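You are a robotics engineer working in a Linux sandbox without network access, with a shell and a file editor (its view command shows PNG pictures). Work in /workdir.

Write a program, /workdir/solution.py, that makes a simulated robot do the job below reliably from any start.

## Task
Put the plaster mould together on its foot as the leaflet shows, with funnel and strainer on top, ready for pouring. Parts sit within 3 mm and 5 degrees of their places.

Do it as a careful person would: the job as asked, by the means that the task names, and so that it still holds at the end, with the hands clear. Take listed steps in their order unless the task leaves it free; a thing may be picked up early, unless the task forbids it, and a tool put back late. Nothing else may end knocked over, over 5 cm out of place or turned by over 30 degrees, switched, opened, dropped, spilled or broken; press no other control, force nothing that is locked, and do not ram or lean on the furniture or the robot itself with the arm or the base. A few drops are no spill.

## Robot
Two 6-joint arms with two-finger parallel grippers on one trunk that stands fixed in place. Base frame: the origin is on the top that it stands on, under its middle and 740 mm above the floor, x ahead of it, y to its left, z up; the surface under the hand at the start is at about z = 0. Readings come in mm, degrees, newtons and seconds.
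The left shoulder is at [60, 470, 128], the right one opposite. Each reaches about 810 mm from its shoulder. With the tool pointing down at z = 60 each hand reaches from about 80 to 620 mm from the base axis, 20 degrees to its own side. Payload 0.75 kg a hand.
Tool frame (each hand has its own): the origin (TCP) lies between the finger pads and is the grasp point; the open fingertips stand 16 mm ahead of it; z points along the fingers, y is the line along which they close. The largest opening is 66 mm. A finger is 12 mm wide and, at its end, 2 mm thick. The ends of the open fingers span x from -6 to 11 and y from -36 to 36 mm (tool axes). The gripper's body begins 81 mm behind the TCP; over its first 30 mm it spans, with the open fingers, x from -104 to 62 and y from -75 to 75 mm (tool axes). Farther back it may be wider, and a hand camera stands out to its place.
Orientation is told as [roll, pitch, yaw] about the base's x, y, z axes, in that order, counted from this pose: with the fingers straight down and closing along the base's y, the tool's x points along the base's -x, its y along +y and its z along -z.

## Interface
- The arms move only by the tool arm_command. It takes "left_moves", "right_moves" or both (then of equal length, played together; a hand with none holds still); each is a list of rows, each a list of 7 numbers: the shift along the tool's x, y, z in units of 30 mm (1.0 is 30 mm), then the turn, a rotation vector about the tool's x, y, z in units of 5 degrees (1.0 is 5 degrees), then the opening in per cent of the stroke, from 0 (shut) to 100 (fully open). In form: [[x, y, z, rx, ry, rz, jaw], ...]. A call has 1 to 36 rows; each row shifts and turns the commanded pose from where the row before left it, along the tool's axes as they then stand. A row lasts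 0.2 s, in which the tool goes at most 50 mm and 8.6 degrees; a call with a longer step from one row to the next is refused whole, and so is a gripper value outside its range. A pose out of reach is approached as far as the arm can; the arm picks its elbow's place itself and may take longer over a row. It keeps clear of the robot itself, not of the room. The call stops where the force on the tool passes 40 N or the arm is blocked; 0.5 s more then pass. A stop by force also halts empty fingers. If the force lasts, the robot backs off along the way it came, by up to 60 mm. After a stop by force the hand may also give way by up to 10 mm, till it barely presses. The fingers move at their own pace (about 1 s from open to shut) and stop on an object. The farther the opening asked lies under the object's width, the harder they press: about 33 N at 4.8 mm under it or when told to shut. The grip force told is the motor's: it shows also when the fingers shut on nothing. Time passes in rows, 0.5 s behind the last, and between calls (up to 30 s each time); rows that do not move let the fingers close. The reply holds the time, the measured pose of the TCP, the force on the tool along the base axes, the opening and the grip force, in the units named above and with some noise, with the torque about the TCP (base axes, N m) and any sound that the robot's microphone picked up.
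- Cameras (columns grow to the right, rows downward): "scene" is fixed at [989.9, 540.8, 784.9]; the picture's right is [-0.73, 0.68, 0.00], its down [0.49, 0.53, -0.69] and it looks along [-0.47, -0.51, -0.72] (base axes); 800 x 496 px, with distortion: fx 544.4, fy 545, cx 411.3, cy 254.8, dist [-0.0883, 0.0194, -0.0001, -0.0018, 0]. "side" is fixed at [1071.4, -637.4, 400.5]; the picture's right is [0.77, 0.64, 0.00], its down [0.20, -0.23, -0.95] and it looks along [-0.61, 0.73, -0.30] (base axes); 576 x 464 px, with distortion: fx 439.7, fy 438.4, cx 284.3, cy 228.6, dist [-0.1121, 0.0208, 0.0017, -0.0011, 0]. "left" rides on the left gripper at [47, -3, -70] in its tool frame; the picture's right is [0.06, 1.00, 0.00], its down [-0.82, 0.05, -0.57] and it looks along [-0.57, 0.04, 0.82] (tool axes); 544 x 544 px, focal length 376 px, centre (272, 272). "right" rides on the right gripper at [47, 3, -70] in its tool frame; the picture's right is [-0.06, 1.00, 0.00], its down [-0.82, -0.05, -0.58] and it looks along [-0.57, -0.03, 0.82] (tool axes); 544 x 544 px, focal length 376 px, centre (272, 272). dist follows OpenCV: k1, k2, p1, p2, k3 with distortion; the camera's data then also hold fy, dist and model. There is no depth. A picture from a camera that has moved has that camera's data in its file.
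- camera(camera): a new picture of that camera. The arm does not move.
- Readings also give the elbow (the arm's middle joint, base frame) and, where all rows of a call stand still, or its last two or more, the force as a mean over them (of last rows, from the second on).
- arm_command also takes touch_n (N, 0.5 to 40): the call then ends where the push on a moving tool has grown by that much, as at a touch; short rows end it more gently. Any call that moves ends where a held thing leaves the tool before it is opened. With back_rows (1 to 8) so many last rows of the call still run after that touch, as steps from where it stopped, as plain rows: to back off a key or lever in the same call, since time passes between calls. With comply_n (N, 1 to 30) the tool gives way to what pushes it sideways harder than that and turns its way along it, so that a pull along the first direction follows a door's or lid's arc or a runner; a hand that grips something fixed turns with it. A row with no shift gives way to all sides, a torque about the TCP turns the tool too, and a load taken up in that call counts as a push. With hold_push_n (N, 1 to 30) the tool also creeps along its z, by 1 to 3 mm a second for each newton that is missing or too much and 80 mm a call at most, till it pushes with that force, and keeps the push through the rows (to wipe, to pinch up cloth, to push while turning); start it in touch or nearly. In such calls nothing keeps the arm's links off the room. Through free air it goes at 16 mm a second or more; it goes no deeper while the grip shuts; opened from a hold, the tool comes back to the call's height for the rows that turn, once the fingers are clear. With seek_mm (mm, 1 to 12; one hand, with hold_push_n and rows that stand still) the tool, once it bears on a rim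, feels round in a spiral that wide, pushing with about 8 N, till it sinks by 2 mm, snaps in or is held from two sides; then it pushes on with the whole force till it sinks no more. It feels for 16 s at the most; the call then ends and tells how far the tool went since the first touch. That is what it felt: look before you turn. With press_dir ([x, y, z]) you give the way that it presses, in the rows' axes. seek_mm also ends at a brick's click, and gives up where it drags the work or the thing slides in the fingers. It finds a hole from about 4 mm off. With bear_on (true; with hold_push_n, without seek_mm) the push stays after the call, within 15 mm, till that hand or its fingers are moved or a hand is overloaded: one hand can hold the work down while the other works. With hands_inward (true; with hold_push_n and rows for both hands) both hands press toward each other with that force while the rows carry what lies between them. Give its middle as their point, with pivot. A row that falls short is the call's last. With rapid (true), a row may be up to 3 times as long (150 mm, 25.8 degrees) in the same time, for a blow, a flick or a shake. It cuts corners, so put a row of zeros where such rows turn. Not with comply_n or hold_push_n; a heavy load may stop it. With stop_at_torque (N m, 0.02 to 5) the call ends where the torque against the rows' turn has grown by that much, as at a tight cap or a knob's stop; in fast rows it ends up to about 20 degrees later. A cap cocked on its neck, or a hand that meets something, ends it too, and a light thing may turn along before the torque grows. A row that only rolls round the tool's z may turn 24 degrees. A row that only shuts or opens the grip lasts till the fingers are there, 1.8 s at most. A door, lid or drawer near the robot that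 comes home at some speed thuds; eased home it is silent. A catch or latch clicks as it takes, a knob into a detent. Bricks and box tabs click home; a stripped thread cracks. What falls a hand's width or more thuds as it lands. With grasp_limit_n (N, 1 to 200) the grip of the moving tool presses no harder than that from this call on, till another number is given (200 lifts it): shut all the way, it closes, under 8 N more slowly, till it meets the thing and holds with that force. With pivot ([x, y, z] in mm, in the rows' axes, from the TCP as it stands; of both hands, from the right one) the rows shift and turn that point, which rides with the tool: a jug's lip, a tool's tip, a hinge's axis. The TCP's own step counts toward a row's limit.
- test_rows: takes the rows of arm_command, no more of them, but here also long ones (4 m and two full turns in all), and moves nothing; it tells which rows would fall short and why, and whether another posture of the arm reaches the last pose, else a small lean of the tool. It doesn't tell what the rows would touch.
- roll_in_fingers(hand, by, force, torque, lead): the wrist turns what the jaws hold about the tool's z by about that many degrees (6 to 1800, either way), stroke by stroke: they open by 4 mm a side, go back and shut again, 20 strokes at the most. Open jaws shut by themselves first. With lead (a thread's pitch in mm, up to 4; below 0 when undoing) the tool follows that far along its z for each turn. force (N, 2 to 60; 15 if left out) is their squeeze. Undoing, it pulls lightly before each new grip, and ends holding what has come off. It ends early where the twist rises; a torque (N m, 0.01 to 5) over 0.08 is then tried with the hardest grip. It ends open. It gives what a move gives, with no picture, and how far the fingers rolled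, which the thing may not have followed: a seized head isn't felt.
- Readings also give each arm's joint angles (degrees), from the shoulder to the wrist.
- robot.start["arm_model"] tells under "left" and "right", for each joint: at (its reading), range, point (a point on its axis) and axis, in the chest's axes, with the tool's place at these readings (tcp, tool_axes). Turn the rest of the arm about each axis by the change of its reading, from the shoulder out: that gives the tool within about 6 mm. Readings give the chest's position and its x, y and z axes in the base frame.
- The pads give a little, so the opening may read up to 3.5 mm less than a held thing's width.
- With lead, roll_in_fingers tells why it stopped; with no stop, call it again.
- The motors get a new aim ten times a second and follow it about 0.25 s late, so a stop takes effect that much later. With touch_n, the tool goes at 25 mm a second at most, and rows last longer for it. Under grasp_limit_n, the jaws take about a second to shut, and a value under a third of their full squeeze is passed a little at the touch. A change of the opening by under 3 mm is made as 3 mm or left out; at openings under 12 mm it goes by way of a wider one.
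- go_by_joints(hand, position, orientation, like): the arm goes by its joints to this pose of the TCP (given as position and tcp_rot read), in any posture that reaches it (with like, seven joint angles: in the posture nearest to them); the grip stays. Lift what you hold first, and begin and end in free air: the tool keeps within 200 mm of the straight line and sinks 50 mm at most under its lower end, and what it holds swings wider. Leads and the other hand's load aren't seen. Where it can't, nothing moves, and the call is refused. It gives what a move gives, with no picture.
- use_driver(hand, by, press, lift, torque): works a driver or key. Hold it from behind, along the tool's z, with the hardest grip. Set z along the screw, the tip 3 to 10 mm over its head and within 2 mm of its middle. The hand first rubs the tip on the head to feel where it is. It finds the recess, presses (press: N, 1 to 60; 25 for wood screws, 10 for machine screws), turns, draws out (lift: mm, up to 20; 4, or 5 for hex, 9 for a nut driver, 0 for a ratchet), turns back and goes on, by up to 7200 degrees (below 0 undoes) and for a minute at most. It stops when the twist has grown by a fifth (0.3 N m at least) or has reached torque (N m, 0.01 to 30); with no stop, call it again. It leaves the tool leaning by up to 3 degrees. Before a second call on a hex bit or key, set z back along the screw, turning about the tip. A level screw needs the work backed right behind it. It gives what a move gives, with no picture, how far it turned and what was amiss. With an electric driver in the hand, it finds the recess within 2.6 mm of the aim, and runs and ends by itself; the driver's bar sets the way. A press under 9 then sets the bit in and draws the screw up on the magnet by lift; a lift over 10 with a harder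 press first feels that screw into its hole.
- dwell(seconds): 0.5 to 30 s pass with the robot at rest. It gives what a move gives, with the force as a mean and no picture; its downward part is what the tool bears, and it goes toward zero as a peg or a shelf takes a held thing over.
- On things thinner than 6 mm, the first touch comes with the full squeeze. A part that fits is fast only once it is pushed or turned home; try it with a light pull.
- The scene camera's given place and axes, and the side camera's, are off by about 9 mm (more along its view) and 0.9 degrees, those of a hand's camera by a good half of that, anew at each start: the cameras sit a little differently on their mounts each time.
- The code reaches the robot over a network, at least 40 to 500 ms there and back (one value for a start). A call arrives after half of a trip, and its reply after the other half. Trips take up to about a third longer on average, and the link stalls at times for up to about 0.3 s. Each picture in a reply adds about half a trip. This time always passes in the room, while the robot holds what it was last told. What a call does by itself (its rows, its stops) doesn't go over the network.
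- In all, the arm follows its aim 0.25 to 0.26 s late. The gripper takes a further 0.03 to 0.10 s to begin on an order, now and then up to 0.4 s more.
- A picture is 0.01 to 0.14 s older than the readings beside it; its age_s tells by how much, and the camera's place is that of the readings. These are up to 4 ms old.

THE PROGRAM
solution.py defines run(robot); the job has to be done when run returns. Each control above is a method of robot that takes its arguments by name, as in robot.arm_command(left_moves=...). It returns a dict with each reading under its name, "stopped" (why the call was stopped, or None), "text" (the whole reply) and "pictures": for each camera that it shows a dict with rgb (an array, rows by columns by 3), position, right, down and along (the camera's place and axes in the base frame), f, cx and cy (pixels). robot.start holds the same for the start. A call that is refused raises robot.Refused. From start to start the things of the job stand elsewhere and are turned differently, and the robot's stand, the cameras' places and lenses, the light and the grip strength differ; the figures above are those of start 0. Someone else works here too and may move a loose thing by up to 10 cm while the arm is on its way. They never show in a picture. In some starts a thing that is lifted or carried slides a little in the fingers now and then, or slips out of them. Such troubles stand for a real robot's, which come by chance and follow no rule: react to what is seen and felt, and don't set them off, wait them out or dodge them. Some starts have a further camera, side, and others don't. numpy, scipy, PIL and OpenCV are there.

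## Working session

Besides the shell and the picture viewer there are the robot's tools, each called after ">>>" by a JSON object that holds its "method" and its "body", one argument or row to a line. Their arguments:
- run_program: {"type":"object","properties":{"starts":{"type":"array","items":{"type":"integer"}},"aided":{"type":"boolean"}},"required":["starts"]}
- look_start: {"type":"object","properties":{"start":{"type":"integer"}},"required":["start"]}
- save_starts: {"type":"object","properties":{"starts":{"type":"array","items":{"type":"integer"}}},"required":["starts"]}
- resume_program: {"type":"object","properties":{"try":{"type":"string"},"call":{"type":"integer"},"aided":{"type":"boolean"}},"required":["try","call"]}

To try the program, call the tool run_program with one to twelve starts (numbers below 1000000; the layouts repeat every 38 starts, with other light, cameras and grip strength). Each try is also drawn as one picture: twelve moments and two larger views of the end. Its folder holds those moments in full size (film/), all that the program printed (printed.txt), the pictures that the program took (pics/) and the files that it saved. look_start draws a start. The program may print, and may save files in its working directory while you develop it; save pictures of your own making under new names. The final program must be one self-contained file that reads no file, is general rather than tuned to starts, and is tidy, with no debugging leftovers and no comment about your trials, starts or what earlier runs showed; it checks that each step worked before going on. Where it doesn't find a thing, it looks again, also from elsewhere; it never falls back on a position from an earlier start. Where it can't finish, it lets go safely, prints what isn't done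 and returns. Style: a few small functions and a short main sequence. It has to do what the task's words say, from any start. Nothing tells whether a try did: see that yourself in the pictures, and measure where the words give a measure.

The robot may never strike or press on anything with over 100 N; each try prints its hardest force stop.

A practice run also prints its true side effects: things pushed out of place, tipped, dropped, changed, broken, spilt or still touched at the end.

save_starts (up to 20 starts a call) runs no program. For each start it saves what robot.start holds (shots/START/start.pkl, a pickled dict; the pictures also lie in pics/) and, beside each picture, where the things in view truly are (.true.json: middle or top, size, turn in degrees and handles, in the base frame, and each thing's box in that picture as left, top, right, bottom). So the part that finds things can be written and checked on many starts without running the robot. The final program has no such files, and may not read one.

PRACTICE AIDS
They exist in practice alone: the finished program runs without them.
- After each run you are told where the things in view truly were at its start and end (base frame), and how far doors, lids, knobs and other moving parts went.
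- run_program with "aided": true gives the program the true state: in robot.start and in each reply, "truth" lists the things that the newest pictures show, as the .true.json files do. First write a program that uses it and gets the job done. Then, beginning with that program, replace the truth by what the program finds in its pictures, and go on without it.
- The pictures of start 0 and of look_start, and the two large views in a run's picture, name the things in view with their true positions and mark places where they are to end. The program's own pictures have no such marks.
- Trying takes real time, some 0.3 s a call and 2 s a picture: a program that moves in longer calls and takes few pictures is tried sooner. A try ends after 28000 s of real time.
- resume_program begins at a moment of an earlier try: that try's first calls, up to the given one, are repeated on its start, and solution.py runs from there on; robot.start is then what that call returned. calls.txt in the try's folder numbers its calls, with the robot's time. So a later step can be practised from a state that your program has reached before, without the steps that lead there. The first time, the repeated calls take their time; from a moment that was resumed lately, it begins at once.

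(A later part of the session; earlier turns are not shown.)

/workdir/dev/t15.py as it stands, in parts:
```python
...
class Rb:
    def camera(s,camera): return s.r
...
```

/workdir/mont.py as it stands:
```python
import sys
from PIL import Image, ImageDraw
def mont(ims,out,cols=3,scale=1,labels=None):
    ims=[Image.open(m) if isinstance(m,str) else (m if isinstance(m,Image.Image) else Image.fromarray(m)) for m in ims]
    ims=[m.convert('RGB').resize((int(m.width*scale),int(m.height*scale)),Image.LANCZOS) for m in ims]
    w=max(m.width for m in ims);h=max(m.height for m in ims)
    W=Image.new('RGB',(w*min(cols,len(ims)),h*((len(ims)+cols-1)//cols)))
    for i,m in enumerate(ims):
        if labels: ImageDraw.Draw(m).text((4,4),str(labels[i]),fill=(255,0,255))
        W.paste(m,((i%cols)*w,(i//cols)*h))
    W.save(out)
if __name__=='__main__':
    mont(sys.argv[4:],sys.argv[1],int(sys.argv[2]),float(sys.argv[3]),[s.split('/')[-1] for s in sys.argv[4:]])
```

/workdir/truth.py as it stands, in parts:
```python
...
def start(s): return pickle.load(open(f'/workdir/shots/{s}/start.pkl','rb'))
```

```bash
cd /workdir && cat src/40_arm.py; cat dev/harness.py
```

```text
# ---------------------------------------------------------------- the arms

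UPPER_ARM, FOREARM, HAND_LENGTH = 305.94, 300.0, 199.8
ELBOW_BEND = np.array([0, 11.31, -11.31, 0, 0, 0])
JOINT_RANGE = np.array([[-100, -75, 36, -165, 12, -168], [100, 66, 160, 165, 121, 168]])
FRICTION_LEAD = np.array([[-0.12, -1.3, -0.25, -0.2, -0.4, -0.05], [0.15, 0.35, 0.35, 0.05, -0.1, 0.1]])
MOST_TRIM, MOST_SAG = np.array([[0.5, 2.2, 3.0, 1.0, 1.8, 1.0], [5.0, 2.4, 2.0, 1.6, 1.6, 1.6]])
STICTION = np.array([0.7, 2, 2, 2, 2, 2])
ARM_DOUBT = doubt(0.8, 0.8, 0.8, 3, 3, 2, 8, 8, 4)
MOUNT_DOUBT = doubt(1.2, 1.2, 1.2, 0.3, 0.3, 0.3)
CAMERA_MOUNTS = {"left": make_pose(rotation((-28.09, -26.45, 83.63)), (47.22, -2.81, -69.89)),
                 "right": make_pose(rotation((-26.89, -28.54, 90.22)), (47.47, 2.78, -69.43))}
FULL_OPENING = 66.0
AS_READ = np.zeros(9)


class Trouble(Exception):
    """A step did not work."""


def euler(order, angles):
    turns = Rotation.from_euler(order, angles.reshape(-1, len(order)), degrees=True)
    return turns.as_matrix().reshape(*angles.shape[:-1], 3, 3)


def spread(start, end, count):
    """So many poses along the straight way from start to end, slow at both ends."""
    step = step_between(start, end, start[:3, 3])
    return np.array([nudged(start, share * step, start[:3, 3]) for share in eased(count)])


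def eased(count):
    return np.sin(np.linspace(0, np.pi / 2, count + 1)[1:]) ** 2


class Hand:
    """One arm with its gripper and camera. Poses are true ones: the readings, corrected by the
    arm's error (six joint offsets and a shift of its base), which is learnt from the pictures."""

    def __init__(self, robot, side):
        self.robot, self.side, self.reading = robot, side, robot.start
        self.shoulder = np.add(robot.start["arm_model"][side]["point"][1], robot.start["chest position"])
        self.aim, self.error, self.doubt = self.read_pose, AS_READ, ARM_DOUBT
        self.sag, self.trim = np.zeros(6), np.zeros(6)
        self.opening, self.load, self.grip, self.grasp = FULL_OPENING, None, None, None
        self.last_view, self.other = View(robot.start["pictures"][side]), None
        self.mount = fit_mount(self.last_view, CAMERA_MOUNTS[side], self.width)

    @property
    def width(self):
        return self.reading[self.side + "_width"]

    @property
    def read_pose(self):
        axes = euler("xyz", np.array(self.reading[self.side + "_tcp_rot"])) * [-1, 1, -1]
        return make_pose(axes, self.reading[self.side + "_position"])

    @property
    def posture(self):
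        return self.joints(self.read_pose, AS_READ)

    @property
    def pose(self):
        return self.links(self.posture)[1]

    def joints(self, poses, error=None):
        """The joint readings for tool poses; those of a stretched arm where they are out of reach."""
        error = self.error if error is None else error
        x, y, z = np.moveaxis(poses[..., :3, 3] - HAND_LENGTH * poses[..., :3, 2] - self.shoulder - error[6:], -1, 0)
        swivel, slant = np.arctan2(y, x), np.arctan2(np.hypot(x, y), z)
        reach = np.sqrt(x * x + y * y + z * z).clip(10, UPPER_ARM + FOREARM - 5.5)
        upper = slant - np.arccos((UPPER_ARM ** 2 + reach ** 2 - FOREARM ** 2) / (2 * UPPER_ARM * reach))
        fore = slant + np.arccos((FOREARM ** 2 + reach ** 2 - UPPER_ARM ** 2) / (2 * FOREARM * reach))
        x, y, z = np.moveaxis(poses[..., :3, :3], (-2, -1), (0, 1))
        x, y = x * np.cos(swivel) + y * np.sin(swivel), y * np.cos(swivel) - x * np.sin(swivel)
        x, z = x * np.cos(fore) - z * np.sin(fore), z * np.cos(fore) + x * np.sin(fore)
        wrist = np.arctan2(y[2], x[2]), np.arccos(z[2].clip(-1, 1)), np.arctan2(z[1], -z[0])
        return np.degrees(np.stack([swivel, upper, fore - upper, *wrist], -1)) - ELBOW_BEND - error[:6]

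    def links(self, joints, error=None):
        """The elbow's places and the tool's poses for joint readings."""
        error = self.error if error is None else error
        joints = joints + error[:6] + ELBOW_BEND
        upper = euler("ZY", joints[..., :2])
        fore, elbow = upper @ euler("Y", joints[..., 2:3]), self.shoulder + error[6:] + UPPER_ARM * upper[..., 2]
        poses = np.zeros((*joints.shape[:-1], 4, 4)) + np.eye(4)
        poses[..., :3, :3] = fore @ euler("ZYZ", joints[..., 3:])
        poses[..., :3, 3] = elbow + FOREARM * fore[..., 2] + HAND_LENGTH * poses[..., :3, 2]
        return elbow, poses

    def send(self, aims):
        """Commands these poses, one a row, as far as they are in reach. The way to the first takes more
        rows if it is long."""
        lead = step_between(self.aim, aims[0], self.aim[:3, 3])
        aims = np.vstack([spread(self.aim, aims[0], int(max(norm(lead[:3]) / 28, norm(lead[3:]) / 5)) + 1), aims[1:]])
        steps = inv(np.array([self.aim, *aims[:-1]])) @ aims
        jaw = 100 * min(self.opening, FULL_OPENING) / FULL_OPENING
        rows = [[*(step[:3, 3] / 30).tolist(), *(rotation_vector(step) / 5).tolist(), float(jaw)] for step in steps]
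        for first in range(0, len(rows), 36):
            self.reading = self.robot.arm_command(**{self.side + "_moves": rows[first:first + 36]})
            self.aim = self.read_pose if self.reading["stopped"] else aims[first:first + 36][-1]
            if self.load:
                self.load.pose = self.pose @ inv(self.grasp)
            if self.reading["stopped"]:
                raise Trouble(self.reading["stopped"].split(";")[0])
            if "out of reach" in self.reading["text"]:
                return self.aim_here()

    def aim_here(self):
        """Takes the commanded pose to be the one that would bring the arm to where it is."""
        self.aim = self.links(self.posture + self.sag + self.trim + FRICTION_LEAD.mean(0), AS_READ)[1]

    def follow(self, path, free=True):
        """Goes through these postures, each command leading by what friction would hold back.
        What a move in free air falls short by is trimmed out of the next one."""
        side, aims = np.full(6, 0.5), []
        for before, joints in zip([self.posture, *path], path):
            side = np.clip(side + (joints - before) / 0.2, 0, 1)
            aims.append(joints + self.sag + self.trim + FRICTION_LEAD[0] * (1 - side) + FRICTION_LEAD[1] * side)
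        self.send(self.links(np.array(aims), AS_READ)[1])
        if free and norm((self.links(path[-1])[1] - self.pose)[:3, 3]) > 35:
            self.aim_here()
            raise Trouble(f"the {self.side} arm falls short")
        self.trim = np.clip(self.trim + 0.4 * free * (path[-1] - self.posture).clip(-1, 1), -MOST_TRIM, MOST_TRIM)

    def swing(self, corners):
        """Goes by its joints through these postures. At the end, in free air, the trim tells how the arm sags."""
        path = [self.posture]
        for corner in corners:
            poses = self.links(np.linspace(path[-1], corner, 11))[1]
            steps = np.array([step_between(a, b, a[:3, 3]) for a, b in zip(poses, poses[1:])])
            count = int(10 * max(norm(steps[:, :3], axis=1).max() / 20, norm(steps[:, 3:], axis=1).max() / 4.5)) + 3
            path += list(path[-1] + (corner - path[-1]) * eased(count)[:, None])
        self.follow(np.array(path[1:]))
        lag = path[-1] - self.posture
        self.sag = np.clip(self.sag + self.trim + lag - 0.75 * lag.clip(-STICTION, STICTION), -MOST_SAG, MOST_SAG)
        self.trim = np.zeros(6)

    def slide(self, goal, pace=10.0, free=True):
        """Goes straight to the goal, by about pace mm a row."""
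        step = step_between(self.pose, goal, self.pose[:3, 3])
        count = int(max(norm(step[:3]) / pace, norm(step[3:]) / 3)) + 3
        self.follow(self.joints(spread(self.pose, goal, count)), free)

    def settle(self, goal, within=1.4):
        """Goes to a goal in free air, and again if it fell a little short."""
        for attempt in range(3):
            self.slide(goal)
            if not within < norm((goal - self.pose)[:3, 3] * [1, 1, 0.45]) < (7 if attempt else np.inf):
                break

    def set_opening(self, opening):
        self.opening = opening
        self.send(np.array([self.aim] * 7))

    def view(self):
        """A new picture, with the place of its camera as far as the arm's error is known."""
        view = View(self.robot.camera(camera=self.side)["pictures"][self.side])
        posture = self.joints(view.pose @ inv(CAMERA_MOUNTS[self.side]), AS_READ)
        view.pose = view.expected = self.links(posture)[1] @ self.mount
        variants = [self.links(posture, self.error + step)[1] @ self.mount for step in np.eye(9) / 10]
        view.slope = 10 * np.array([step_between(view.pose, variant, view.pivot) for variant in variants]).T
        view.doubt = view.slope @ self.doubt @ view.slope.T + MOUNT_DOUBT
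        view.blockers = [Thing(Gripper(self.width, 1.5), inv(self.mount)),
                         Thing(Gripper(self.other.width, 3), inv(view.pose) @ self.other.pose)]
        self.last_view = view
        return view

    def learn(self, view):
        """Corrects the arm's error by a view that was fitted to things of known pose."""
        gain = self.doubt @ view.slope.T @ inv(view.doubt)
        self.error = self.error + gain @ step_between(view.expected, view.pose, view.expected[:3, 3])
        self.doubt = self.doubt - gain @ (view.doubt - view.doubt_left[:6, :6]) @ gain.T + 0.004 * ARM_DOUBT


"""python harness.py RUN VIEW [extra.py...] : a practice solution.py that starts from the bench as it stood after that view."""
import t86
from t86 import *
import base64,zlib
t86.run=run=sys.argv[1]; n=int(sys.argv[2]); b=full_bench(run,n-1)
state=dict(things=[(t.shape.name,t.pose.tolist(),t in b.built,STEPS.index(t.step) if t.step else None) for t in b.built+[t for t in b.things if t not in b.built]],spots=[tuple(map(int,s)) for s in b.spots],boards=[tuple(map(int,s)) for s in b.boards],
  leaflet=int(b.votes.argmax()),hands=[(h.error.tolist(),h.mount.tolist()) for h in b.hands])
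src=''.join(open(f).read() for f in sorted(glob.glob('/workdir/src/[1-9]*.py'))+['dbg.py'])
open('/workdir/solution.py','w').write(src+'\nSTATE=%r\n'%state+'''
def _restore(r,b,robot):
    S={s.name:s for s in PARTS}
    for name,pose,built,step in STATE['things']:
        t=Thing(S[name],np.array(pose)); b.things.append(t)
        if built: b.built.append(t); t.step=None if step is None else STEPS[step]
    b.spots,b.boards,b.middle=set(STATE['spots']),set(STATE['boards']),b.foot.pose[1,3]; b.votes[STATE['leaflet']]+=300
    for h,(e,m) in zip(b.hands,STATE['hands']): h.error,h.mount,h.doubt=np.array(e),np.array(m),0.2*ARM_DOUBT; h.aim_here()
_hook('__init__',_restore,owner=Bench)
_hinit=Hand.__init__
def _hand(self,robot,side):
    robot.start.setdefault('pictures',{})
    if side not in robot.start['pictures']: robot.start['pictures'][side]=robot._r.camera(camera=side)['pictures'][side]
    _hinit(self,robot,side)
Hand.__init__=_hand
'''+''.join(open(f).read() for f in sys.argv[3:]))
```

```bash
cd /workdir && cp solution.py v/solution_056_clean.py && cat > solution.py <<'EOF'
import pickle
def run(robot):
    print(robot.start["text"])
    out = {"start": {k: v for k, v in robot.start.items() if k != "pictures"}}
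    for cam in ("right", "left", "scene"):
        r = robot.camera(camera=cam)
        out[cam] = r
        print(cam, [t for t in r.get("truth", []) if "funnel" in str(t).lower()])
    pickle.dump(out, open("probe.pkl", "wb"))
EOF
```

```text
(no output)
```

>>> {"method": "resume_program", "body": {
  "try": "056_start508",
  "call": 257,
  "aided": true
}}

```text
start 508: the program ran to its end; ended at 643 s after 3 calls; force stops 0; side effects: vm funnel is still touched; picture: runs/057_start508/film.png
truly, at the start (base frame, mm): mould foot middle [470.0, -10.0, 15.0], turned 90.0 degrees; mould wall middle [541.0, -406.0, 55.0], turned -169.0 degrees; mould wall middle [502.0, -252.0, 55.0], turned -170.0 degrees; mould wall middle [399.0, -349.0, 55.0], turned 50.0 degrees; mould hoop middle [590.0, 245.0, 19.0], turned 100.0 degrees; pouring collar middle [510.0, 350.0, 25.0], turned 90.0 degrees; slip funnel middle [460.0, 225.0, 42.0], turned 180.0 degrees; slip strainer middle [315.0, 329.0, 16.0], turned 159.0 degrees; mould leaflet middle [178.0, 19.0, 133.0], turned 88.0 degrees; mould fittings board middle [495.0, 280.0, 5.0], turned 90.0 degrees; mould wall board middle [500.0, -303.0, 5.0], turned 90.0 degrees
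truly, at the end (base frame, mm): mould foot middle [470.0, -10.0, 15.0], turned 90.0 degrees; mould wall middle [499.0, -7.0, 65.0], turned -59.0 degrees; mould wall middle [455.0, 14.0, 65.0], turned 61.0 degrees; mould wall middle [458.0, -35.0, 65.0], turned -179.0 degrees; mould hoop middle [470.0, -9.0, 95.0], turned 90.0 degrees; pouring collar middle [470.0, -10.0, 119.0], turned 90.0 degrees; slip funnel middle [469.0, 49.0, 229.0], turned -23.0 degrees; slip strainer middle [315.0, 329.0, 16.0], turned 159.0 degrees; mould fittings board middle [495.0, 280.0, 5.0], turned 90.0 degrees; mould leaflet middle [178.0, 19.0, 133.0], turned 88.0 degrees; mould wall board middle [500.0, -303.0, 5.0], turned 90.0 degrees
time: 641.7
left_position: [475.1, 73.0, 217.0]
left_tcp_rot: [-86.8, 1.7, -21.5]
left_contact_force: [-4.2, 1.9, 0.6]
left_mean force: [-4.75, 2.25, 0.78]
left_ft_torque: [0.06, -0.02, -0.12]
left_width: 25.5
left_grip_force: 33.1
left_joint angles: [23.4, 41.8, 0.0, 64.4, 87.4, 87.4, -14.5]
left_elbow: [284.1, 373.1, 311.9]
right_position: [476.2, -3.6, 261.3]
right_tcp_rot: [-46.6, -41.5, 107.5]
right_contact_force: [0.0, 2.1, -1.0]
right_mean force: [1.26, 1.96, -0.75]
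right_ft_torque: [-0.06, -0.07, -0.03]
right_width: 0.0
right_grip_force: 23.1
right_joint angles: [47.8, 19.3, 0.0, 76.0, 3.3, 25.8, -43.4]
right_elbow: [163.9, -354.9, 392.0]
right joints allow a turn about the tool's z of: [220.0, -130.0]
chest position: [-0.0, 0.0, 127.9]
chest axes: [[1.0, 0.0, 0.0], [0.0, 1.0, 0.0], [0.0, 0.0, 1.0]]
right [{'name': 'slip funnel', 'centre': [469.0, 49.0, 229.0], 'size': [82.0, 82.0, 64.0], 'yaw': -22.0, 'tilt': 90, 'foot_top_z': [187.0, 270.0]}]
left [{'name': 'slip funnel', 'centre': [469.0, 49.0, 229.0], 'size': [82.0, 82.0, 64.0], 'yaw': -22.0, 'tilt': 90, 'foot_top_z': [187.0, 270.0]}]
scene [{'name': 'slip funnel', 'centre': [469.0, 49.0, 229.0], 'size': [82.0, 82.0, 64.0], 'yaw': -23.0, 'tilt': 90, 'foot_top_z': [187.0, 270.0]}]
```

```bash
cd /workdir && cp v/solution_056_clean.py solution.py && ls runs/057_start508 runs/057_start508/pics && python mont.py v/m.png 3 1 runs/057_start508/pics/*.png
```

```text
runs/057_start508:
calls.txt
film
film.png
pics
printed.txt
probe.pkl
solution.py

runs/057_start508/pics:
303_right.json
303_right.png
304_left.json
304_left.png
305_scene.json
305_scene.png
```

View /workdir/v/m.png

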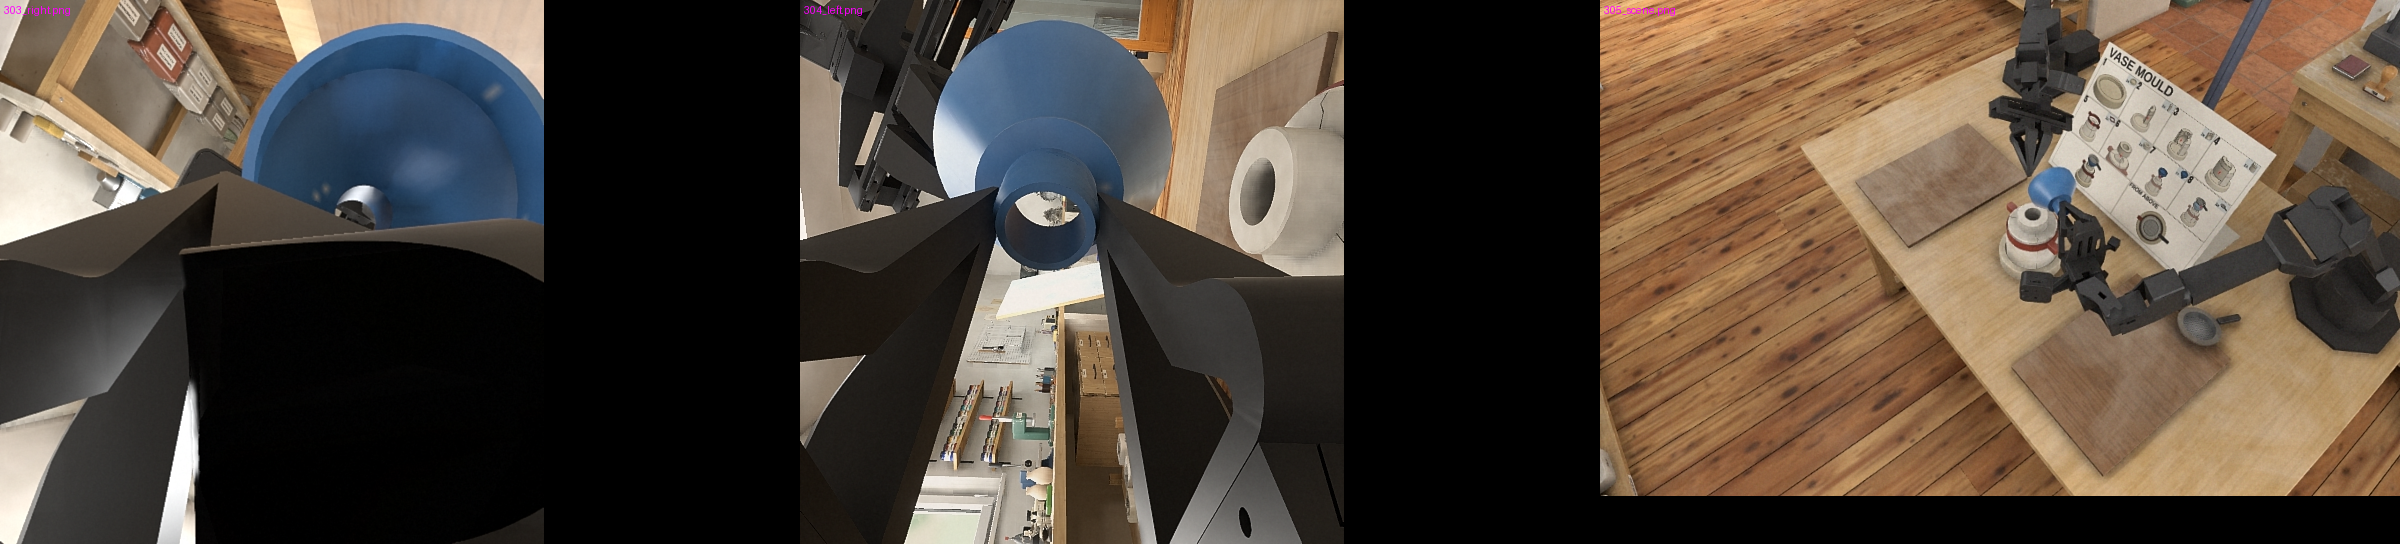

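>>> {"method": "save_starts", "body": {
  "starts": [508]
}}

```text
shots/508: start.pkl, pics/000_scene.true.json, pics/000_right.true.json, pics/000_left.true.json, pics/000_side.true.json
```

```bash
cd /workdir && cat src/30_vision.py && sed -n 95,142p src/20_shapes.py && ls shots | tr '\n' ' ' && cat dev/lib.py
```

```text
# ---------------------------------------------------------------- fitting shapes to pictures

EDGE_VARIANCE = 2.0


class View:
    """A picture without distortion, and the pose of its camera (x right, y down, z along)."""

    def __init__(self, picture):
        self.rgb = np.ascontiguousarray(picture["rgb"])
        self.focus = np.array([picture["f"], picture.get("fy", picture["f"])], float)
        self.centre = np.array([picture["cx"], picture["cy"]]) - 0.5
        if "dist" in picture:
            lens = np.array([[self.focus[0], 0, self.centre[0]], [0, self.focus[1], self.centre[1]], [0, 0, 1]])
            self.rgb = cv2.undistort(self.rgb, lens, np.array(picture["dist"], float))
        left, _, right = np.linalg.svd(np.column_stack([picture[axis] for axis in ("right", "down", "along")]))
        self.pose = make_pose(left @ right, picture["position"])
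        self.size = np.array(self.rgb.shape[1::-1])
        self.smooth = cv2.GaussianBlur(self.rgb.astype(np.float32), (0, 0), 0.75)
        self.grain = max(0.5, float(np.median(abs(np.diff(self.smooth, axis=1)))))
        self.blockers, self.cache = [], {}
        self.expected = self.slope = self.doubt = self.doubt_left = None
        self.grid = self.free = self.in_area = self.masks = self.purple = self.wood = self.table = self.board = None

    @property
    def pivot(self):
        return self.pose[:3, 3]

    def project(self, points):
        local = (points - self.pose[:3, 3]) @ self.pose[:3, :3]
        return local[..., :2] / np.maximum(local[..., 2:], 1.0) * self.focus + self.centre

    def rays(self, pixels):
        return np.insert((pixels - self.centre) / self.focus, 2, 1.0, axis=-1) @ self.pose[:3, :3].T

    def ground(self, pixels, height):
        rays = self.rays(np.asarray(pixels, float))
        return self.pose[:3, 3] + rays * (height - self.pose[2, 3]) / np.minimum(rays[..., 2:], -1e-3)

    def shows(self, pixels, border=3):
        return ((pixels > border) & (pixels < self.size - 1 - border)).all(-1)

    def trace(self, pose, edges):
        """Where edges at this pose lie in the picture, and the picture's directions across them."""
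        pixels = self.project(apply(pose, edges[:, :3]))
        along = self.project(apply(pose, edges[:, :3] + 0.1 * edges[:, 3:])) - pixels
        return pixels, unit(along)[:, ::-1] * [-1, 1]

    def sample(self, pixels, across, offsets, sideways=0.0):
        spots = (pixels + across[:, ::-1] * [-sideways, sideways])[:, None] + across[:, None] * offsets[:, None]
        spots = spots.astype(np.float32)
        return cv2.remap(self.smooth, spots[..., 0], spots[..., 1], cv2.INTER_CUBIC, borderMode=cv2.BORDER_REPLICATE)

    def steps_across(self, pixels, across, span):
        """The offsets at which the colour steps, within span of each pixel, and how clearly (0 to 1)."""
        offsets = np.arange(-span - 1, span + 1.1, 0.5)
        colours = sum(self.sample(pixels, across, offsets, sideways) for sideways in (-1.3, 0, 1.3)) / 3
        slope = norm(colours[:, 2:] - colours[:, :-2], axis=2) / 1.73
        where, strength = peaks(slope, offsets[1:-1])
        return where, np.clip((strength - 1.5 * self.grain) / (5 + 2 * self.grain), 0, 3) ** 0.5


def peaks(curves, offsets):
    """The refined place and the height of each local maximum; the height is 0 elsewhere."""
    before, here, after = curves[:, :-2], curves[:, 1:-1], curves[:, 2:]
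    fine = 0.5 * (before - after) / np.minimum(before - 2 * here + after, -1e-6)
    return (offsets[1:-1] + np.clip(fine, -0.5, 0.5) * (offsets[1] - offsets[0]),
            np.where((here > before) & (here >= after), here, 0))


def hidden(points, eye, blockers):
    """Which of the points the blockers hide from the eye."""
    result = np.zeros(len(points), bool)
    for blocker in blockers:
        shape, local = blocker.shape, inv(blocker.pose)
        starts, end = apply(local, points), apply(local, eye)
        ways = unit(end - starts)
        nearest = ((shape.middle - starts) * ways).sum(1)
        half = np.sqrt(np.maximum(shape.radius ** 2 - ((shape.middle - starts) ** 2).sum(1) + nearest ** 2, 0))
        first, last = np.maximum(nearest - half, 0.8), np.minimum(nearest + half, norm(end - starts, axis=1) - 8)
        test = np.flatnonzero((last > first) & ~result)
        if len(test):
            along = np.linspace(first[test], last[test], 110, axis=1, dtype=np.float32)[..., None]
            spots = starts[test, None].astype(np.float32) + ways[test, None].astype(np.float32) * along
            result[test] = shape.contains(spots).any(1)
    return result


def grippers_in(view):
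    return [Thing(blocker.shape, view.pose @ blocker.pose) for blocker in view.blockers]


def visible_edges(view, thing, others=(), every=1):
    eye = view.pose[:3, 3]
    edges = thing.shape.edges(apply(inv(thing.pose), eye))[::every]
    points = apply(thing.pose, edges[:, :3])
    not_end_on = abs(((edges[:, 3:] @ thing.pose[:3, :3].T) * unit(eye - points)).sum(1)) < 0.93
    keep = not_end_on & view.shows(view.project(points))
    blockers = [thing] + [other for other in others if other is not thing] + grippers_in(view)
    return edges[keep][~hidden(points[keep], eye, blockers)]


def edge_equations(view, thing, edges, span):
    """The colour steps near each edge point, and how the point moves in the picture with a
    small shift of the thing or a turn of it about the origin."""
    pixels, across = view.trace(thing.pose, edges)
    points = apply(thing.pose, edges[:, :3])
    local = (points - view.pose[:3, 3]) @ view.pose[:3, :3]
    pull = across * view.focus / local[:, 2:]
    pull = np.column_stack([pull, -(pull * local[:, :2]).sum(1) / local[:, 2]]) @ view.pose[:3, :3].T
    where, clear = view.steps_across(pixels, across, span)
    return points, pull, where, clear * view.shows(pixels)[:, None]


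def adjust(views, things, spans, free, priors=None, edges=None, others=()):
    """Moves the free ones of the views and things till the edges lie on the pictures, looking spans
    pixels far, round by round. Each thing's score becomes the share of its edges that were found.
    Gives the doubt that is left."""
    priors = priors or [item.pose for item in free]
    edges = edges or [[visible_edges(view, thing, [*things, *others]) for thing in things] for view in views]
    pairs = [(v, t, e) for v, row in zip(views, edges) for t, e in zip(things, row) if len(e) > 5]
    stiffness = EDGE_VARIANCE * inv(block_diag(*[item.doubt for item in free]))
    for thing in things:
        thing.score, thing.seen = 0.0, 0
    if not pairs:
        return EDGE_VARIANCE * inv(stiffness)
    for span in spans:
        blocks = []
        for view, thing, seen in pairs:
            points, pull, where, clear = edge_equations(view, thing, seen, span)
            signs = [(item is thing) - (item is view) for item in free]
            slope = np.hstack([sign * np.hstack([pull, np.radians(np.cross(points - item.pivot, pull))])
                               for sign, item in zip(signs, free)])
            blocks.append((slope, where, clear, np.full(len(points), things.index(thing))))
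        slope, where, clear, owner = (np.concatenate(column) for column in zip(*blocks))
        drift = np.concatenate([step_between(prior, item.pose, item.pivot) for prior, item in zip(priors, free)])
        step, rows = np.zeros(len(drift)), np.arange(len(slope))
        for width in np.array([0.6, 0.45, 0.33, 0.25]) * span:
            misses = where - (slope @ step)[:, None]
            best = (clear / (1 + (misses / (1.5 * width)) ** 2)).argmax(1)
            miss, found = misses[rows, best], np.minimum(clear[rows, best], 1)
            weighted = slope.T * (found / (1 + (miss / width) ** 2) ** 2 / max(1.0, width) ** 2)
            step = np.linalg.solve(weighted @ slope + stiffness, weighted @ where[rows, best] - stiffness @ drift)
        for k, item in enumerate(free):
            item.pose = nudged(item.pose, step[6 * k:6 * k + 6], item.pivot)
    for k, thing in enumerate(things):
        thing.seen = (owner == k).sum()
        thing.score = float((found * np.exp(-miss ** 2))[owner == k].sum() / max(30, thing.seen))
    return EDGE_VARIANCE * inv(weighted @ slope + stiffness)


def edge_maps(view):
    """For each of eight directions, how clearly the colour steps that way at each pixel."""
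    if "edges" not in view.cache:
        blurred = cv2.GaussianBlur(view.smooth, (0, 0), 0.8)
        dx, dy = cv2.Sobel(blurred, -1, 1, 0) / 8, cv2.Sobel(blurred, -1, 0, 1) / 8
        total = np.sqrt((dx ** 2 + dy ** 2).mean(2)) + 1e-6
        clear = np.clip((total - view.grain) / (4 + view.grain), 0, 1.5) ** 0.7
        maps = [np.sqrt(((dx * np.cos(a) + dy * np.sin(a)) ** 2).mean(2)) / total for a in np.arange(8) * np.pi / 8]
        view.cache["edges"] = [(clear * share ** 6).astype(np.float32) for share in maps]
    return view.cache["edges"]


def sum_of_shifts(maps, pixels, reach):
    """The mean of maps[k] at pixels[k] + shift, for all shifts up to reach."""
    total = np.zeros((2 * reach + 1, 2 * reach + 1), np.float32)
    for layer, (x, y) in zip(maps, np.round(pixels).astype(int) - reach):
        window = layer[max(y, 0):max(y + 2 * reach + 1, 0), max(x, 0):max(x + 2 * reach + 1, 0)]
        total[max(-y, 0):max(-y, 0) + window.shape[0], max(-x, 0):max(-x, 0) + window.shape[1]] += window
    return total / max(len(pixels), 1)


def edge_shifts(view, maps, things, edges, reach):
    """How well the things' edges lie on the picture, for all shifts up to reach."""
    pixels, across = (np.vstack(x) for x in zip(*[view.trace(t.pose, e) for t, e in zip(things, edges)]))
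    directions = np.round(np.arctan2(across[:, 1], across[:, 0]) * 8 / np.pi).astype(int) % 8
    return sum_of_shifts([maps[k] for k in directions], pixels, reach)


def sideways_step(view, point, pixels):
    """The shift that moves a point by so many pixels in the picture."""
    depth = (point - view.pose[:3, 3]) @ view.pose[:3, 2]
    return view.pose[:3, :2] @ (pixels / view.focus * depth)


def steps_within(limit, spacing):
    return np.arange(-int(limit / spacing), int(limit / spacing) + 1) * spacing


def turned_poses(thing, pose):
    """The pose, and others spun or tipped from it as far as the thing's doubt makes likely."""
    tip, _, spin = np.sqrt(thing.doubt.diagonal()[3:])
    spun = [pose @ turn("z", angle) for angle in steps_within(1.6 * spin * bool(thing.shape.spin), 4)]
    tips = [np.r_[0, 0, 0, apply(turn("z", way), (1.5 * tip, 0, 0))] for way in range(0, 360 * (tip > 6), 60)]
    return spun + [nudged(pose, step, apply(pose, thing.shape.middle)) for step in tips]


def track(view, things, free, reach, others=(), tries=5):
    """Fits the view to the things, or the one thing to the view, whichever is free, from up to
    reach mm off. Gives the share of the edges that were found."""
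    prior, sign = free.pose, -1 if free is view else 1
    edges = [visible_edges(view, thing, [*things, *others]) for thing in things]
    counts = np.array([len(seen) for seen in edges])
    if counts.sum() < 20:
        return 0.0
    centre = np.vstack([apply(t.pose, e[:, :3]) for t, e in zip(things, edges)]).mean(0)
    distance, guesses = norm(centre - view.pivot), []
    pixels = int(min(110, reach * view.focus[0] / distance) + 2)
    for depth in steps_within(min(reach, 24), distance / 25):
        for turned in [prior] if free is view else turned_poses(free, prior):
            free.pose = shift(*(depth * unit(centre - view.pivot))) @ turned
            scores = edge_shifts(view, edge_maps(view), things, [seen[::2] for seen in edges], pixels)
            _, best, _, place = cv2.minMaxLoc(cv2.GaussianBlur(scores, (0, 0), 1.5))
            guesses.append((best, shift(*sign * sideways_step(view, centre, np.subtract(place, pixels))) @ free.pose))
    results, guesses = [], [pose for _, pose in sorted(guesses, key=lambda guess: -guess[0])[:tries]]
    for free.pose, spans in [(prior, (4, 3, 2))] + [(pose, (9, 6, 4, 3, 2)) for pose in (prior, *guesses)]:
        adjust([view], things, spans, [free], [prior], [edges])
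        results.append((counts @ [thing.score for thing in things], free.pose))
    free.pose = max(results, key=lambda result: result[0])[1]
    view.doubt_left = adjust([view], things, (4, 3, 2, 2), [free], [prior], others=others)
    return counts @ [thing.score for thing in things] / counts.sum()


FINGER_EDGES = [((8.85, 2.19, 15), (13.93, 12.88, -10)), ((-0.37, -0.09, 15.8), (7.13, -0.09, 15.8)),
                ((-1.87, 0.1, 14), (-16.01, 4.04, -25))]


def fit_mount(view, mount, width):
    """The camera's true pose in the tool frame, from the outline of the dark fingers in its picture."""
    sides = [np.vstack([line(*np.add(ends, (0, width / 2, 0)) * (1, side, 1), 1.0) for ends in FINGER_EDGES])
             for side in (-1, 1)]
    cores = np.repeat([(4, -width / 2 - 2, 0), (4, width / 2 + 2, 0)], len(sides[0]), axis=0)
    edges, fingers, stiffness = np.vstack(sides), Thing(None, np.eye(4)), np.array([4, 4, 6, 0.4, 0.4, 0.4]) ** -2
    view.pose, rows = mount, np.arange(len(edges))
    for span in (50, 35, 25, 15, 10, 6, 4, 3):
        pixels, across = view.trace(fingers.pose, edges)
        outward = np.sign(((pixels - view.project(cores)) * across).sum(1))[:, None]
        offsets = np.arange(-span - 3, span + 3.1, 0.5)
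        grey = view.sample(pixels, across * outward, offsets).mean(2)
        where, rise = peaks((grey[:, 7:-5] - grey[:, 5:-7]) * (grey[:, :-12] < 90), offsets[6:-6])
        best = (rise * np.exp(-0.5 * (where / span) ** 2)).argmax(1)
        target, found = where[rows, best], (rise[rows, best] > 4) & view.shows(pixels)
        points, pull = edge_equations(view, fingers, edges, 1)[:2]
        slope = -outward * np.hstack([pull, np.radians(np.cross(points - view.pose[:3, 3], pull))])
        drift, step = step_between(mount, view.pose, view.pose[:3, 3]), np.zeros(6)
        for _ in range(5):
            weight = found / ((span / 5) ** 2 + (target - slope @ step) ** 2)
            step = np.linalg.solve((slope.T * weight) @ slope + np.diag(stiffness),
                                   (slope.T * weight) @ target - stiffness * drift)
        view.pose = nudged(view.pose, step, view.pose[:3, 3])
    return view.pose




FOOT = Shape("foot", "pale", [(0, 0), (64.4, 0), (65.9, 1.7), (65.9, 27.9), (64.2, 30.2), (53.85, 30), (51.8, 28),
                              (51.8, 20.1), (0, 20.1)], rings=[2, 3, 4, 5, 6, 7], sides=[2])
WALL = Shape("wall", "pale", WALL_PROFILE, rings=[0, 1, 2, 3, 4, 5, 8, 20], sides=[0, 2], half_angle=59.8,
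             lines=wall_face_edges(-1, 4.2) + wall_face_edges(1, 3.8), spin=360, rests=(0, 90, -90))
HOOP = Shape("hoop", "red", [(48.1, 0.1), (50.33, 0.1), (50.33, 18.1), (48.1, 18)], rings=[0, 1, 2, 3], sides=[1],
             boxes=[((50.2, -6.2, 2), (72.6, 6.2, 16.5)), ((-72.6, -6.2, 2), (-50.2, 6.2, 16.5))], spin=180)
COLLAR = Shape("collar", "pale", [(14.3, 0), (20.6, 0), (21.2, 6.7), (28.9, 6.7), (28.9, 29.7), (28.35, 31),
                                  (15.5, 30.9), (14.3, 29.5)], rings=[0, 1, 3, 4, 5, 6], sides=[3], rests=(0, 90, 180))
FUNNEL = Shape("funnel", "blue", [(9.55, 0), (11.8, 0), (13.2, 4), (13.2, 19.8), (20.6, 19.8), (40.55, 49.3),
                                  (40.6, 64), (37.5, 64.1), (37.5, 51), (18.5, 23), (9.55, 22)],
               rings=[0, 1, 3, 4, 5, 6, 7], sides=[1, 2, 4, 5], rests=(180, 59, 0))
STRAINER = Shape("strainer", "pale", [(0, 0), (34.75, 0), (34.75, 11), (43.08, 11), (43.08, 14), (32.38, 14),
                                      (31.9, 1.15), (0, 1.15)], rings=[1, 3, 4, 5, 6], sides=[1], spin=360,
                 boxes=[((42.9, -5.9, 13.2), (92, 5.9, 21))], rests=(0, 175))


class Gripper:
    """The room that a gripper takes at some opening, in its tool frame."""
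    middle, radius = np.array([0.0, 0.0, -70.0]), 150.0

    def __init__(self, width, margin):
        self.width, self.margin = width, margin

    def contains(self, points):
        x, y, z = np.moveaxis(points, -1, 0)
        back, out, margin = 16 - z, abs(y) - self.width / 2, self.margin
        finger = ((back > -margin) & (back < 100) & (out > -margin) & (out < np.minimum(2 + 0.45 * back, 34) + margin)
                  & (x > -1.4 - 0.36 * back - margin) & (x < np.minimum(8.7 + 0.21 * back, 22) + margin))
        knuckle = (z < -30) & (z > -85) & (out > -margin) & (out < 34 + margin) & (x > 0) & (x < 24 + margin)
        body = (z < -78) & (abs(y) < np.where(z > -112, 70, 35)) & (abs(x + 5) < 35)
        return finger | knuckle | body


class Thing:
    """A shape at a pose. Its doubt, a covariance, tells by what step that pose may be off; its score
    what share of its edge points in view were found; its step where it is built in."""

    def __init__(self, shape, pose, doubt=None):
        self.shape, self.pose, self.doubt = shape, pose, doubt
        self.score, self.seen, self.step = 0.0, 0, None

    @property
    def pivot(self):
        return apply(self.pose, self.shape.middle)


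0 1 10 11 12 13 14 15 16 17 18 19 2 20 21 22 23 24 25 26 27 28 29 3 30 31 32 33 34 35 36 37 4 5 508 6 7 8 9 import sys,glob,pickle,time
sys.path.insert(0,'/workdir')
from truth import truth,start
from mont import mont
for f in sorted(glob.glob('/workdir/src/[1-9]*.py')): exec(compile(open(f).read(),f,'exec'))
SH={'mould foot':(FOOT,(0,0,15),0),'mould wall':(WALL,(12.6,25.2,45),60),'mould hoop':(HOOP,(0,0,9),0),'pouring collar':(COLLAR,(0,0,15.25),0),'slip funnel':(FUNNEL,(0,0,32),0),'slip strainer':(STRAINER,(26,0,10.5),0)}
def tthing(t):
    sh,c,y=SH[t['name']]
    R=turn('z',t['yaw'])@turn('x',180 if t['tilt']>170 else 0)
    return Thing(sh,shift(*t['centre'])@R@shift(*-np.array(c))@turn('z',y))
def tthings(tr,flat=True): return [tthing(t) for t in tr if t['name'] in SH and (not flat or t['tilt'] in(0,180))]
def overlay(view,things,size=None,crop=True,col=(0,255,0)):
    U=[view.project(apply(t.pose,visible_edges(view,t,things)[:,:3])) for t in things];uv=np.vstack(U)
    if size and crop and len(uv): c=(uv.min(0)+uv.max(0))/2;k=size/((uv.max(0)-uv.min(0)).max()+24);S=(size,size)
    else: k=(size or view.size[0])/view.size[0];c=(view.size-1)/2;S=tuple((view.size*k).astype(int).tolist())
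    o=np.array(S)/2-k*c
    im=cv2.warpAffine(view.rgb,np.array([[k,0,o[0]],[0,k,o[1]]]),S,flags=cv2.INTER_CUBIC)
    for q in uv*k+o: cv2.circle(im,tuple(np.round(q*16).astype(int).tolist()),11,col,-1,cv2.LINE_AA,4)
    return im
def readpose(r,side): return shift(*r[side+'_position'])@make_pose(Rotation.from_euler('xyz',r[side+'_tcp_rot'],degrees=True).as_matrix()@np.diag([-1.,1,-1]),(0,0,0))
np.set_printoptions(suppress=True,linewidth=200,precision=2)
def load_log(run):
    return pickle.load(open(f'/workdir/runs/{run}/log.pkl','rb'))
def log_view(run,e):
    f=[None]+sorted([x for x in glob.glob(f'/workdir/runs/{run}/pics/*.png') if '/000_' not in x],key=lambda x:int(x.split('/')[-1].split('_')[0]))
    v=View(dict(e['meta'],rgb=cv2.imread(f[e['n']])[...,::-1])); v.pose=e['pose'];v.doubt=e.get('doubt');v.number=e['n']
    v.blockers=[Thing(Gripper(w,m),p) for w,m,p in e['blockers']]; return v
SHAPES={s.name:s for s in (FOOT,WALL,HOOP,COLLAR,FUNNEL,STRAINER)}
def survey_views():
    for s,rgb,pose,focus,centre,bl in pickle.load(open('/workdir/dev/survey_views.pkl','rb')):
        v=View(dict(rgb=rgb,f=focus[0],cx=centre[0]+.5,cy=centre[1]+.5,right=pose[:3,0],down=pose[:3,1],along=pose[:3,2],position=pose[:3,3]));v.blockers=[Thing(Gripper(w,m),p) for w,m,p in bl];yield s,v
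def bench_at(run,n):
    """A Bench as it stood at view n of a run."""
    L=[e for e in load_log(run) if e['n']<=n]; e=L[-1]; M=[m for m in pickle.load(open(f'/workdir/runs/{run}/moves.pkl','rb')) if m['call']<=e['call']]
    class Rb: pass
    rb=Rb(); rb.start=start(int(run.split('start')[1])%38); b=Bench(rb)
    b.things=[Thing(SHAPES[t[0]],t[1]) for t in e['things']]
    b.built=sorted([t for t,x in zip(b.things,e['things']) if x[2]],key=lambda t:round(t.pose[2,3]/5)); b.middle=b.foot.pose[1,3]
    for t in b.built[1:]: t.step=min([s for s in STEPS if s.shape is t.shape],key=lambda s:min(norm(p-t.pose) for p in places(b,s)))
    b.spots={(x,y,0) for x in range(340,661,20) for y in range(-560,561,20) if abs(y-b.middle)<130}
    for h in b.hands:
        x=[x for x in L if x['side']==h.side][-1]; m=[m for m in M if m['side']==h.side][-1]; h.error,h.mount=x['error'],x['mount']; p=m['read']
        h.reading=dict(h.reading);h.reading[h.side+'_position']=p[:3,3];h.reading[h.side+'_tcp_rot']=Rotation.from_matrix(p[:3,:3]*[-1,1,-1]).as_euler('xyz',degrees=True)
        for t,y in zip(b.things,e['things']):
            if y[3 if h.side==e['side'] else 4]:
                h.load=t; h.grasp=inv(t.pose)@h.pose; h.grip=min(GRIPS[t.shape],key=lambda g:norm((g.held-h.grasp)*[30,30,30,1])); h.reading[h.side+'_width']=h.grip.width
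    return b
def say(r): return 'none' if not r.hand else '%s %s %.2f az %.0f lean %.0f goal %s'%(r.kind,r.hand.side,r.cost,bearing(r.grip.pose[:3,3]),180-tilt_of(r.grip.pose),r.path[-1][:3,3].round())
```

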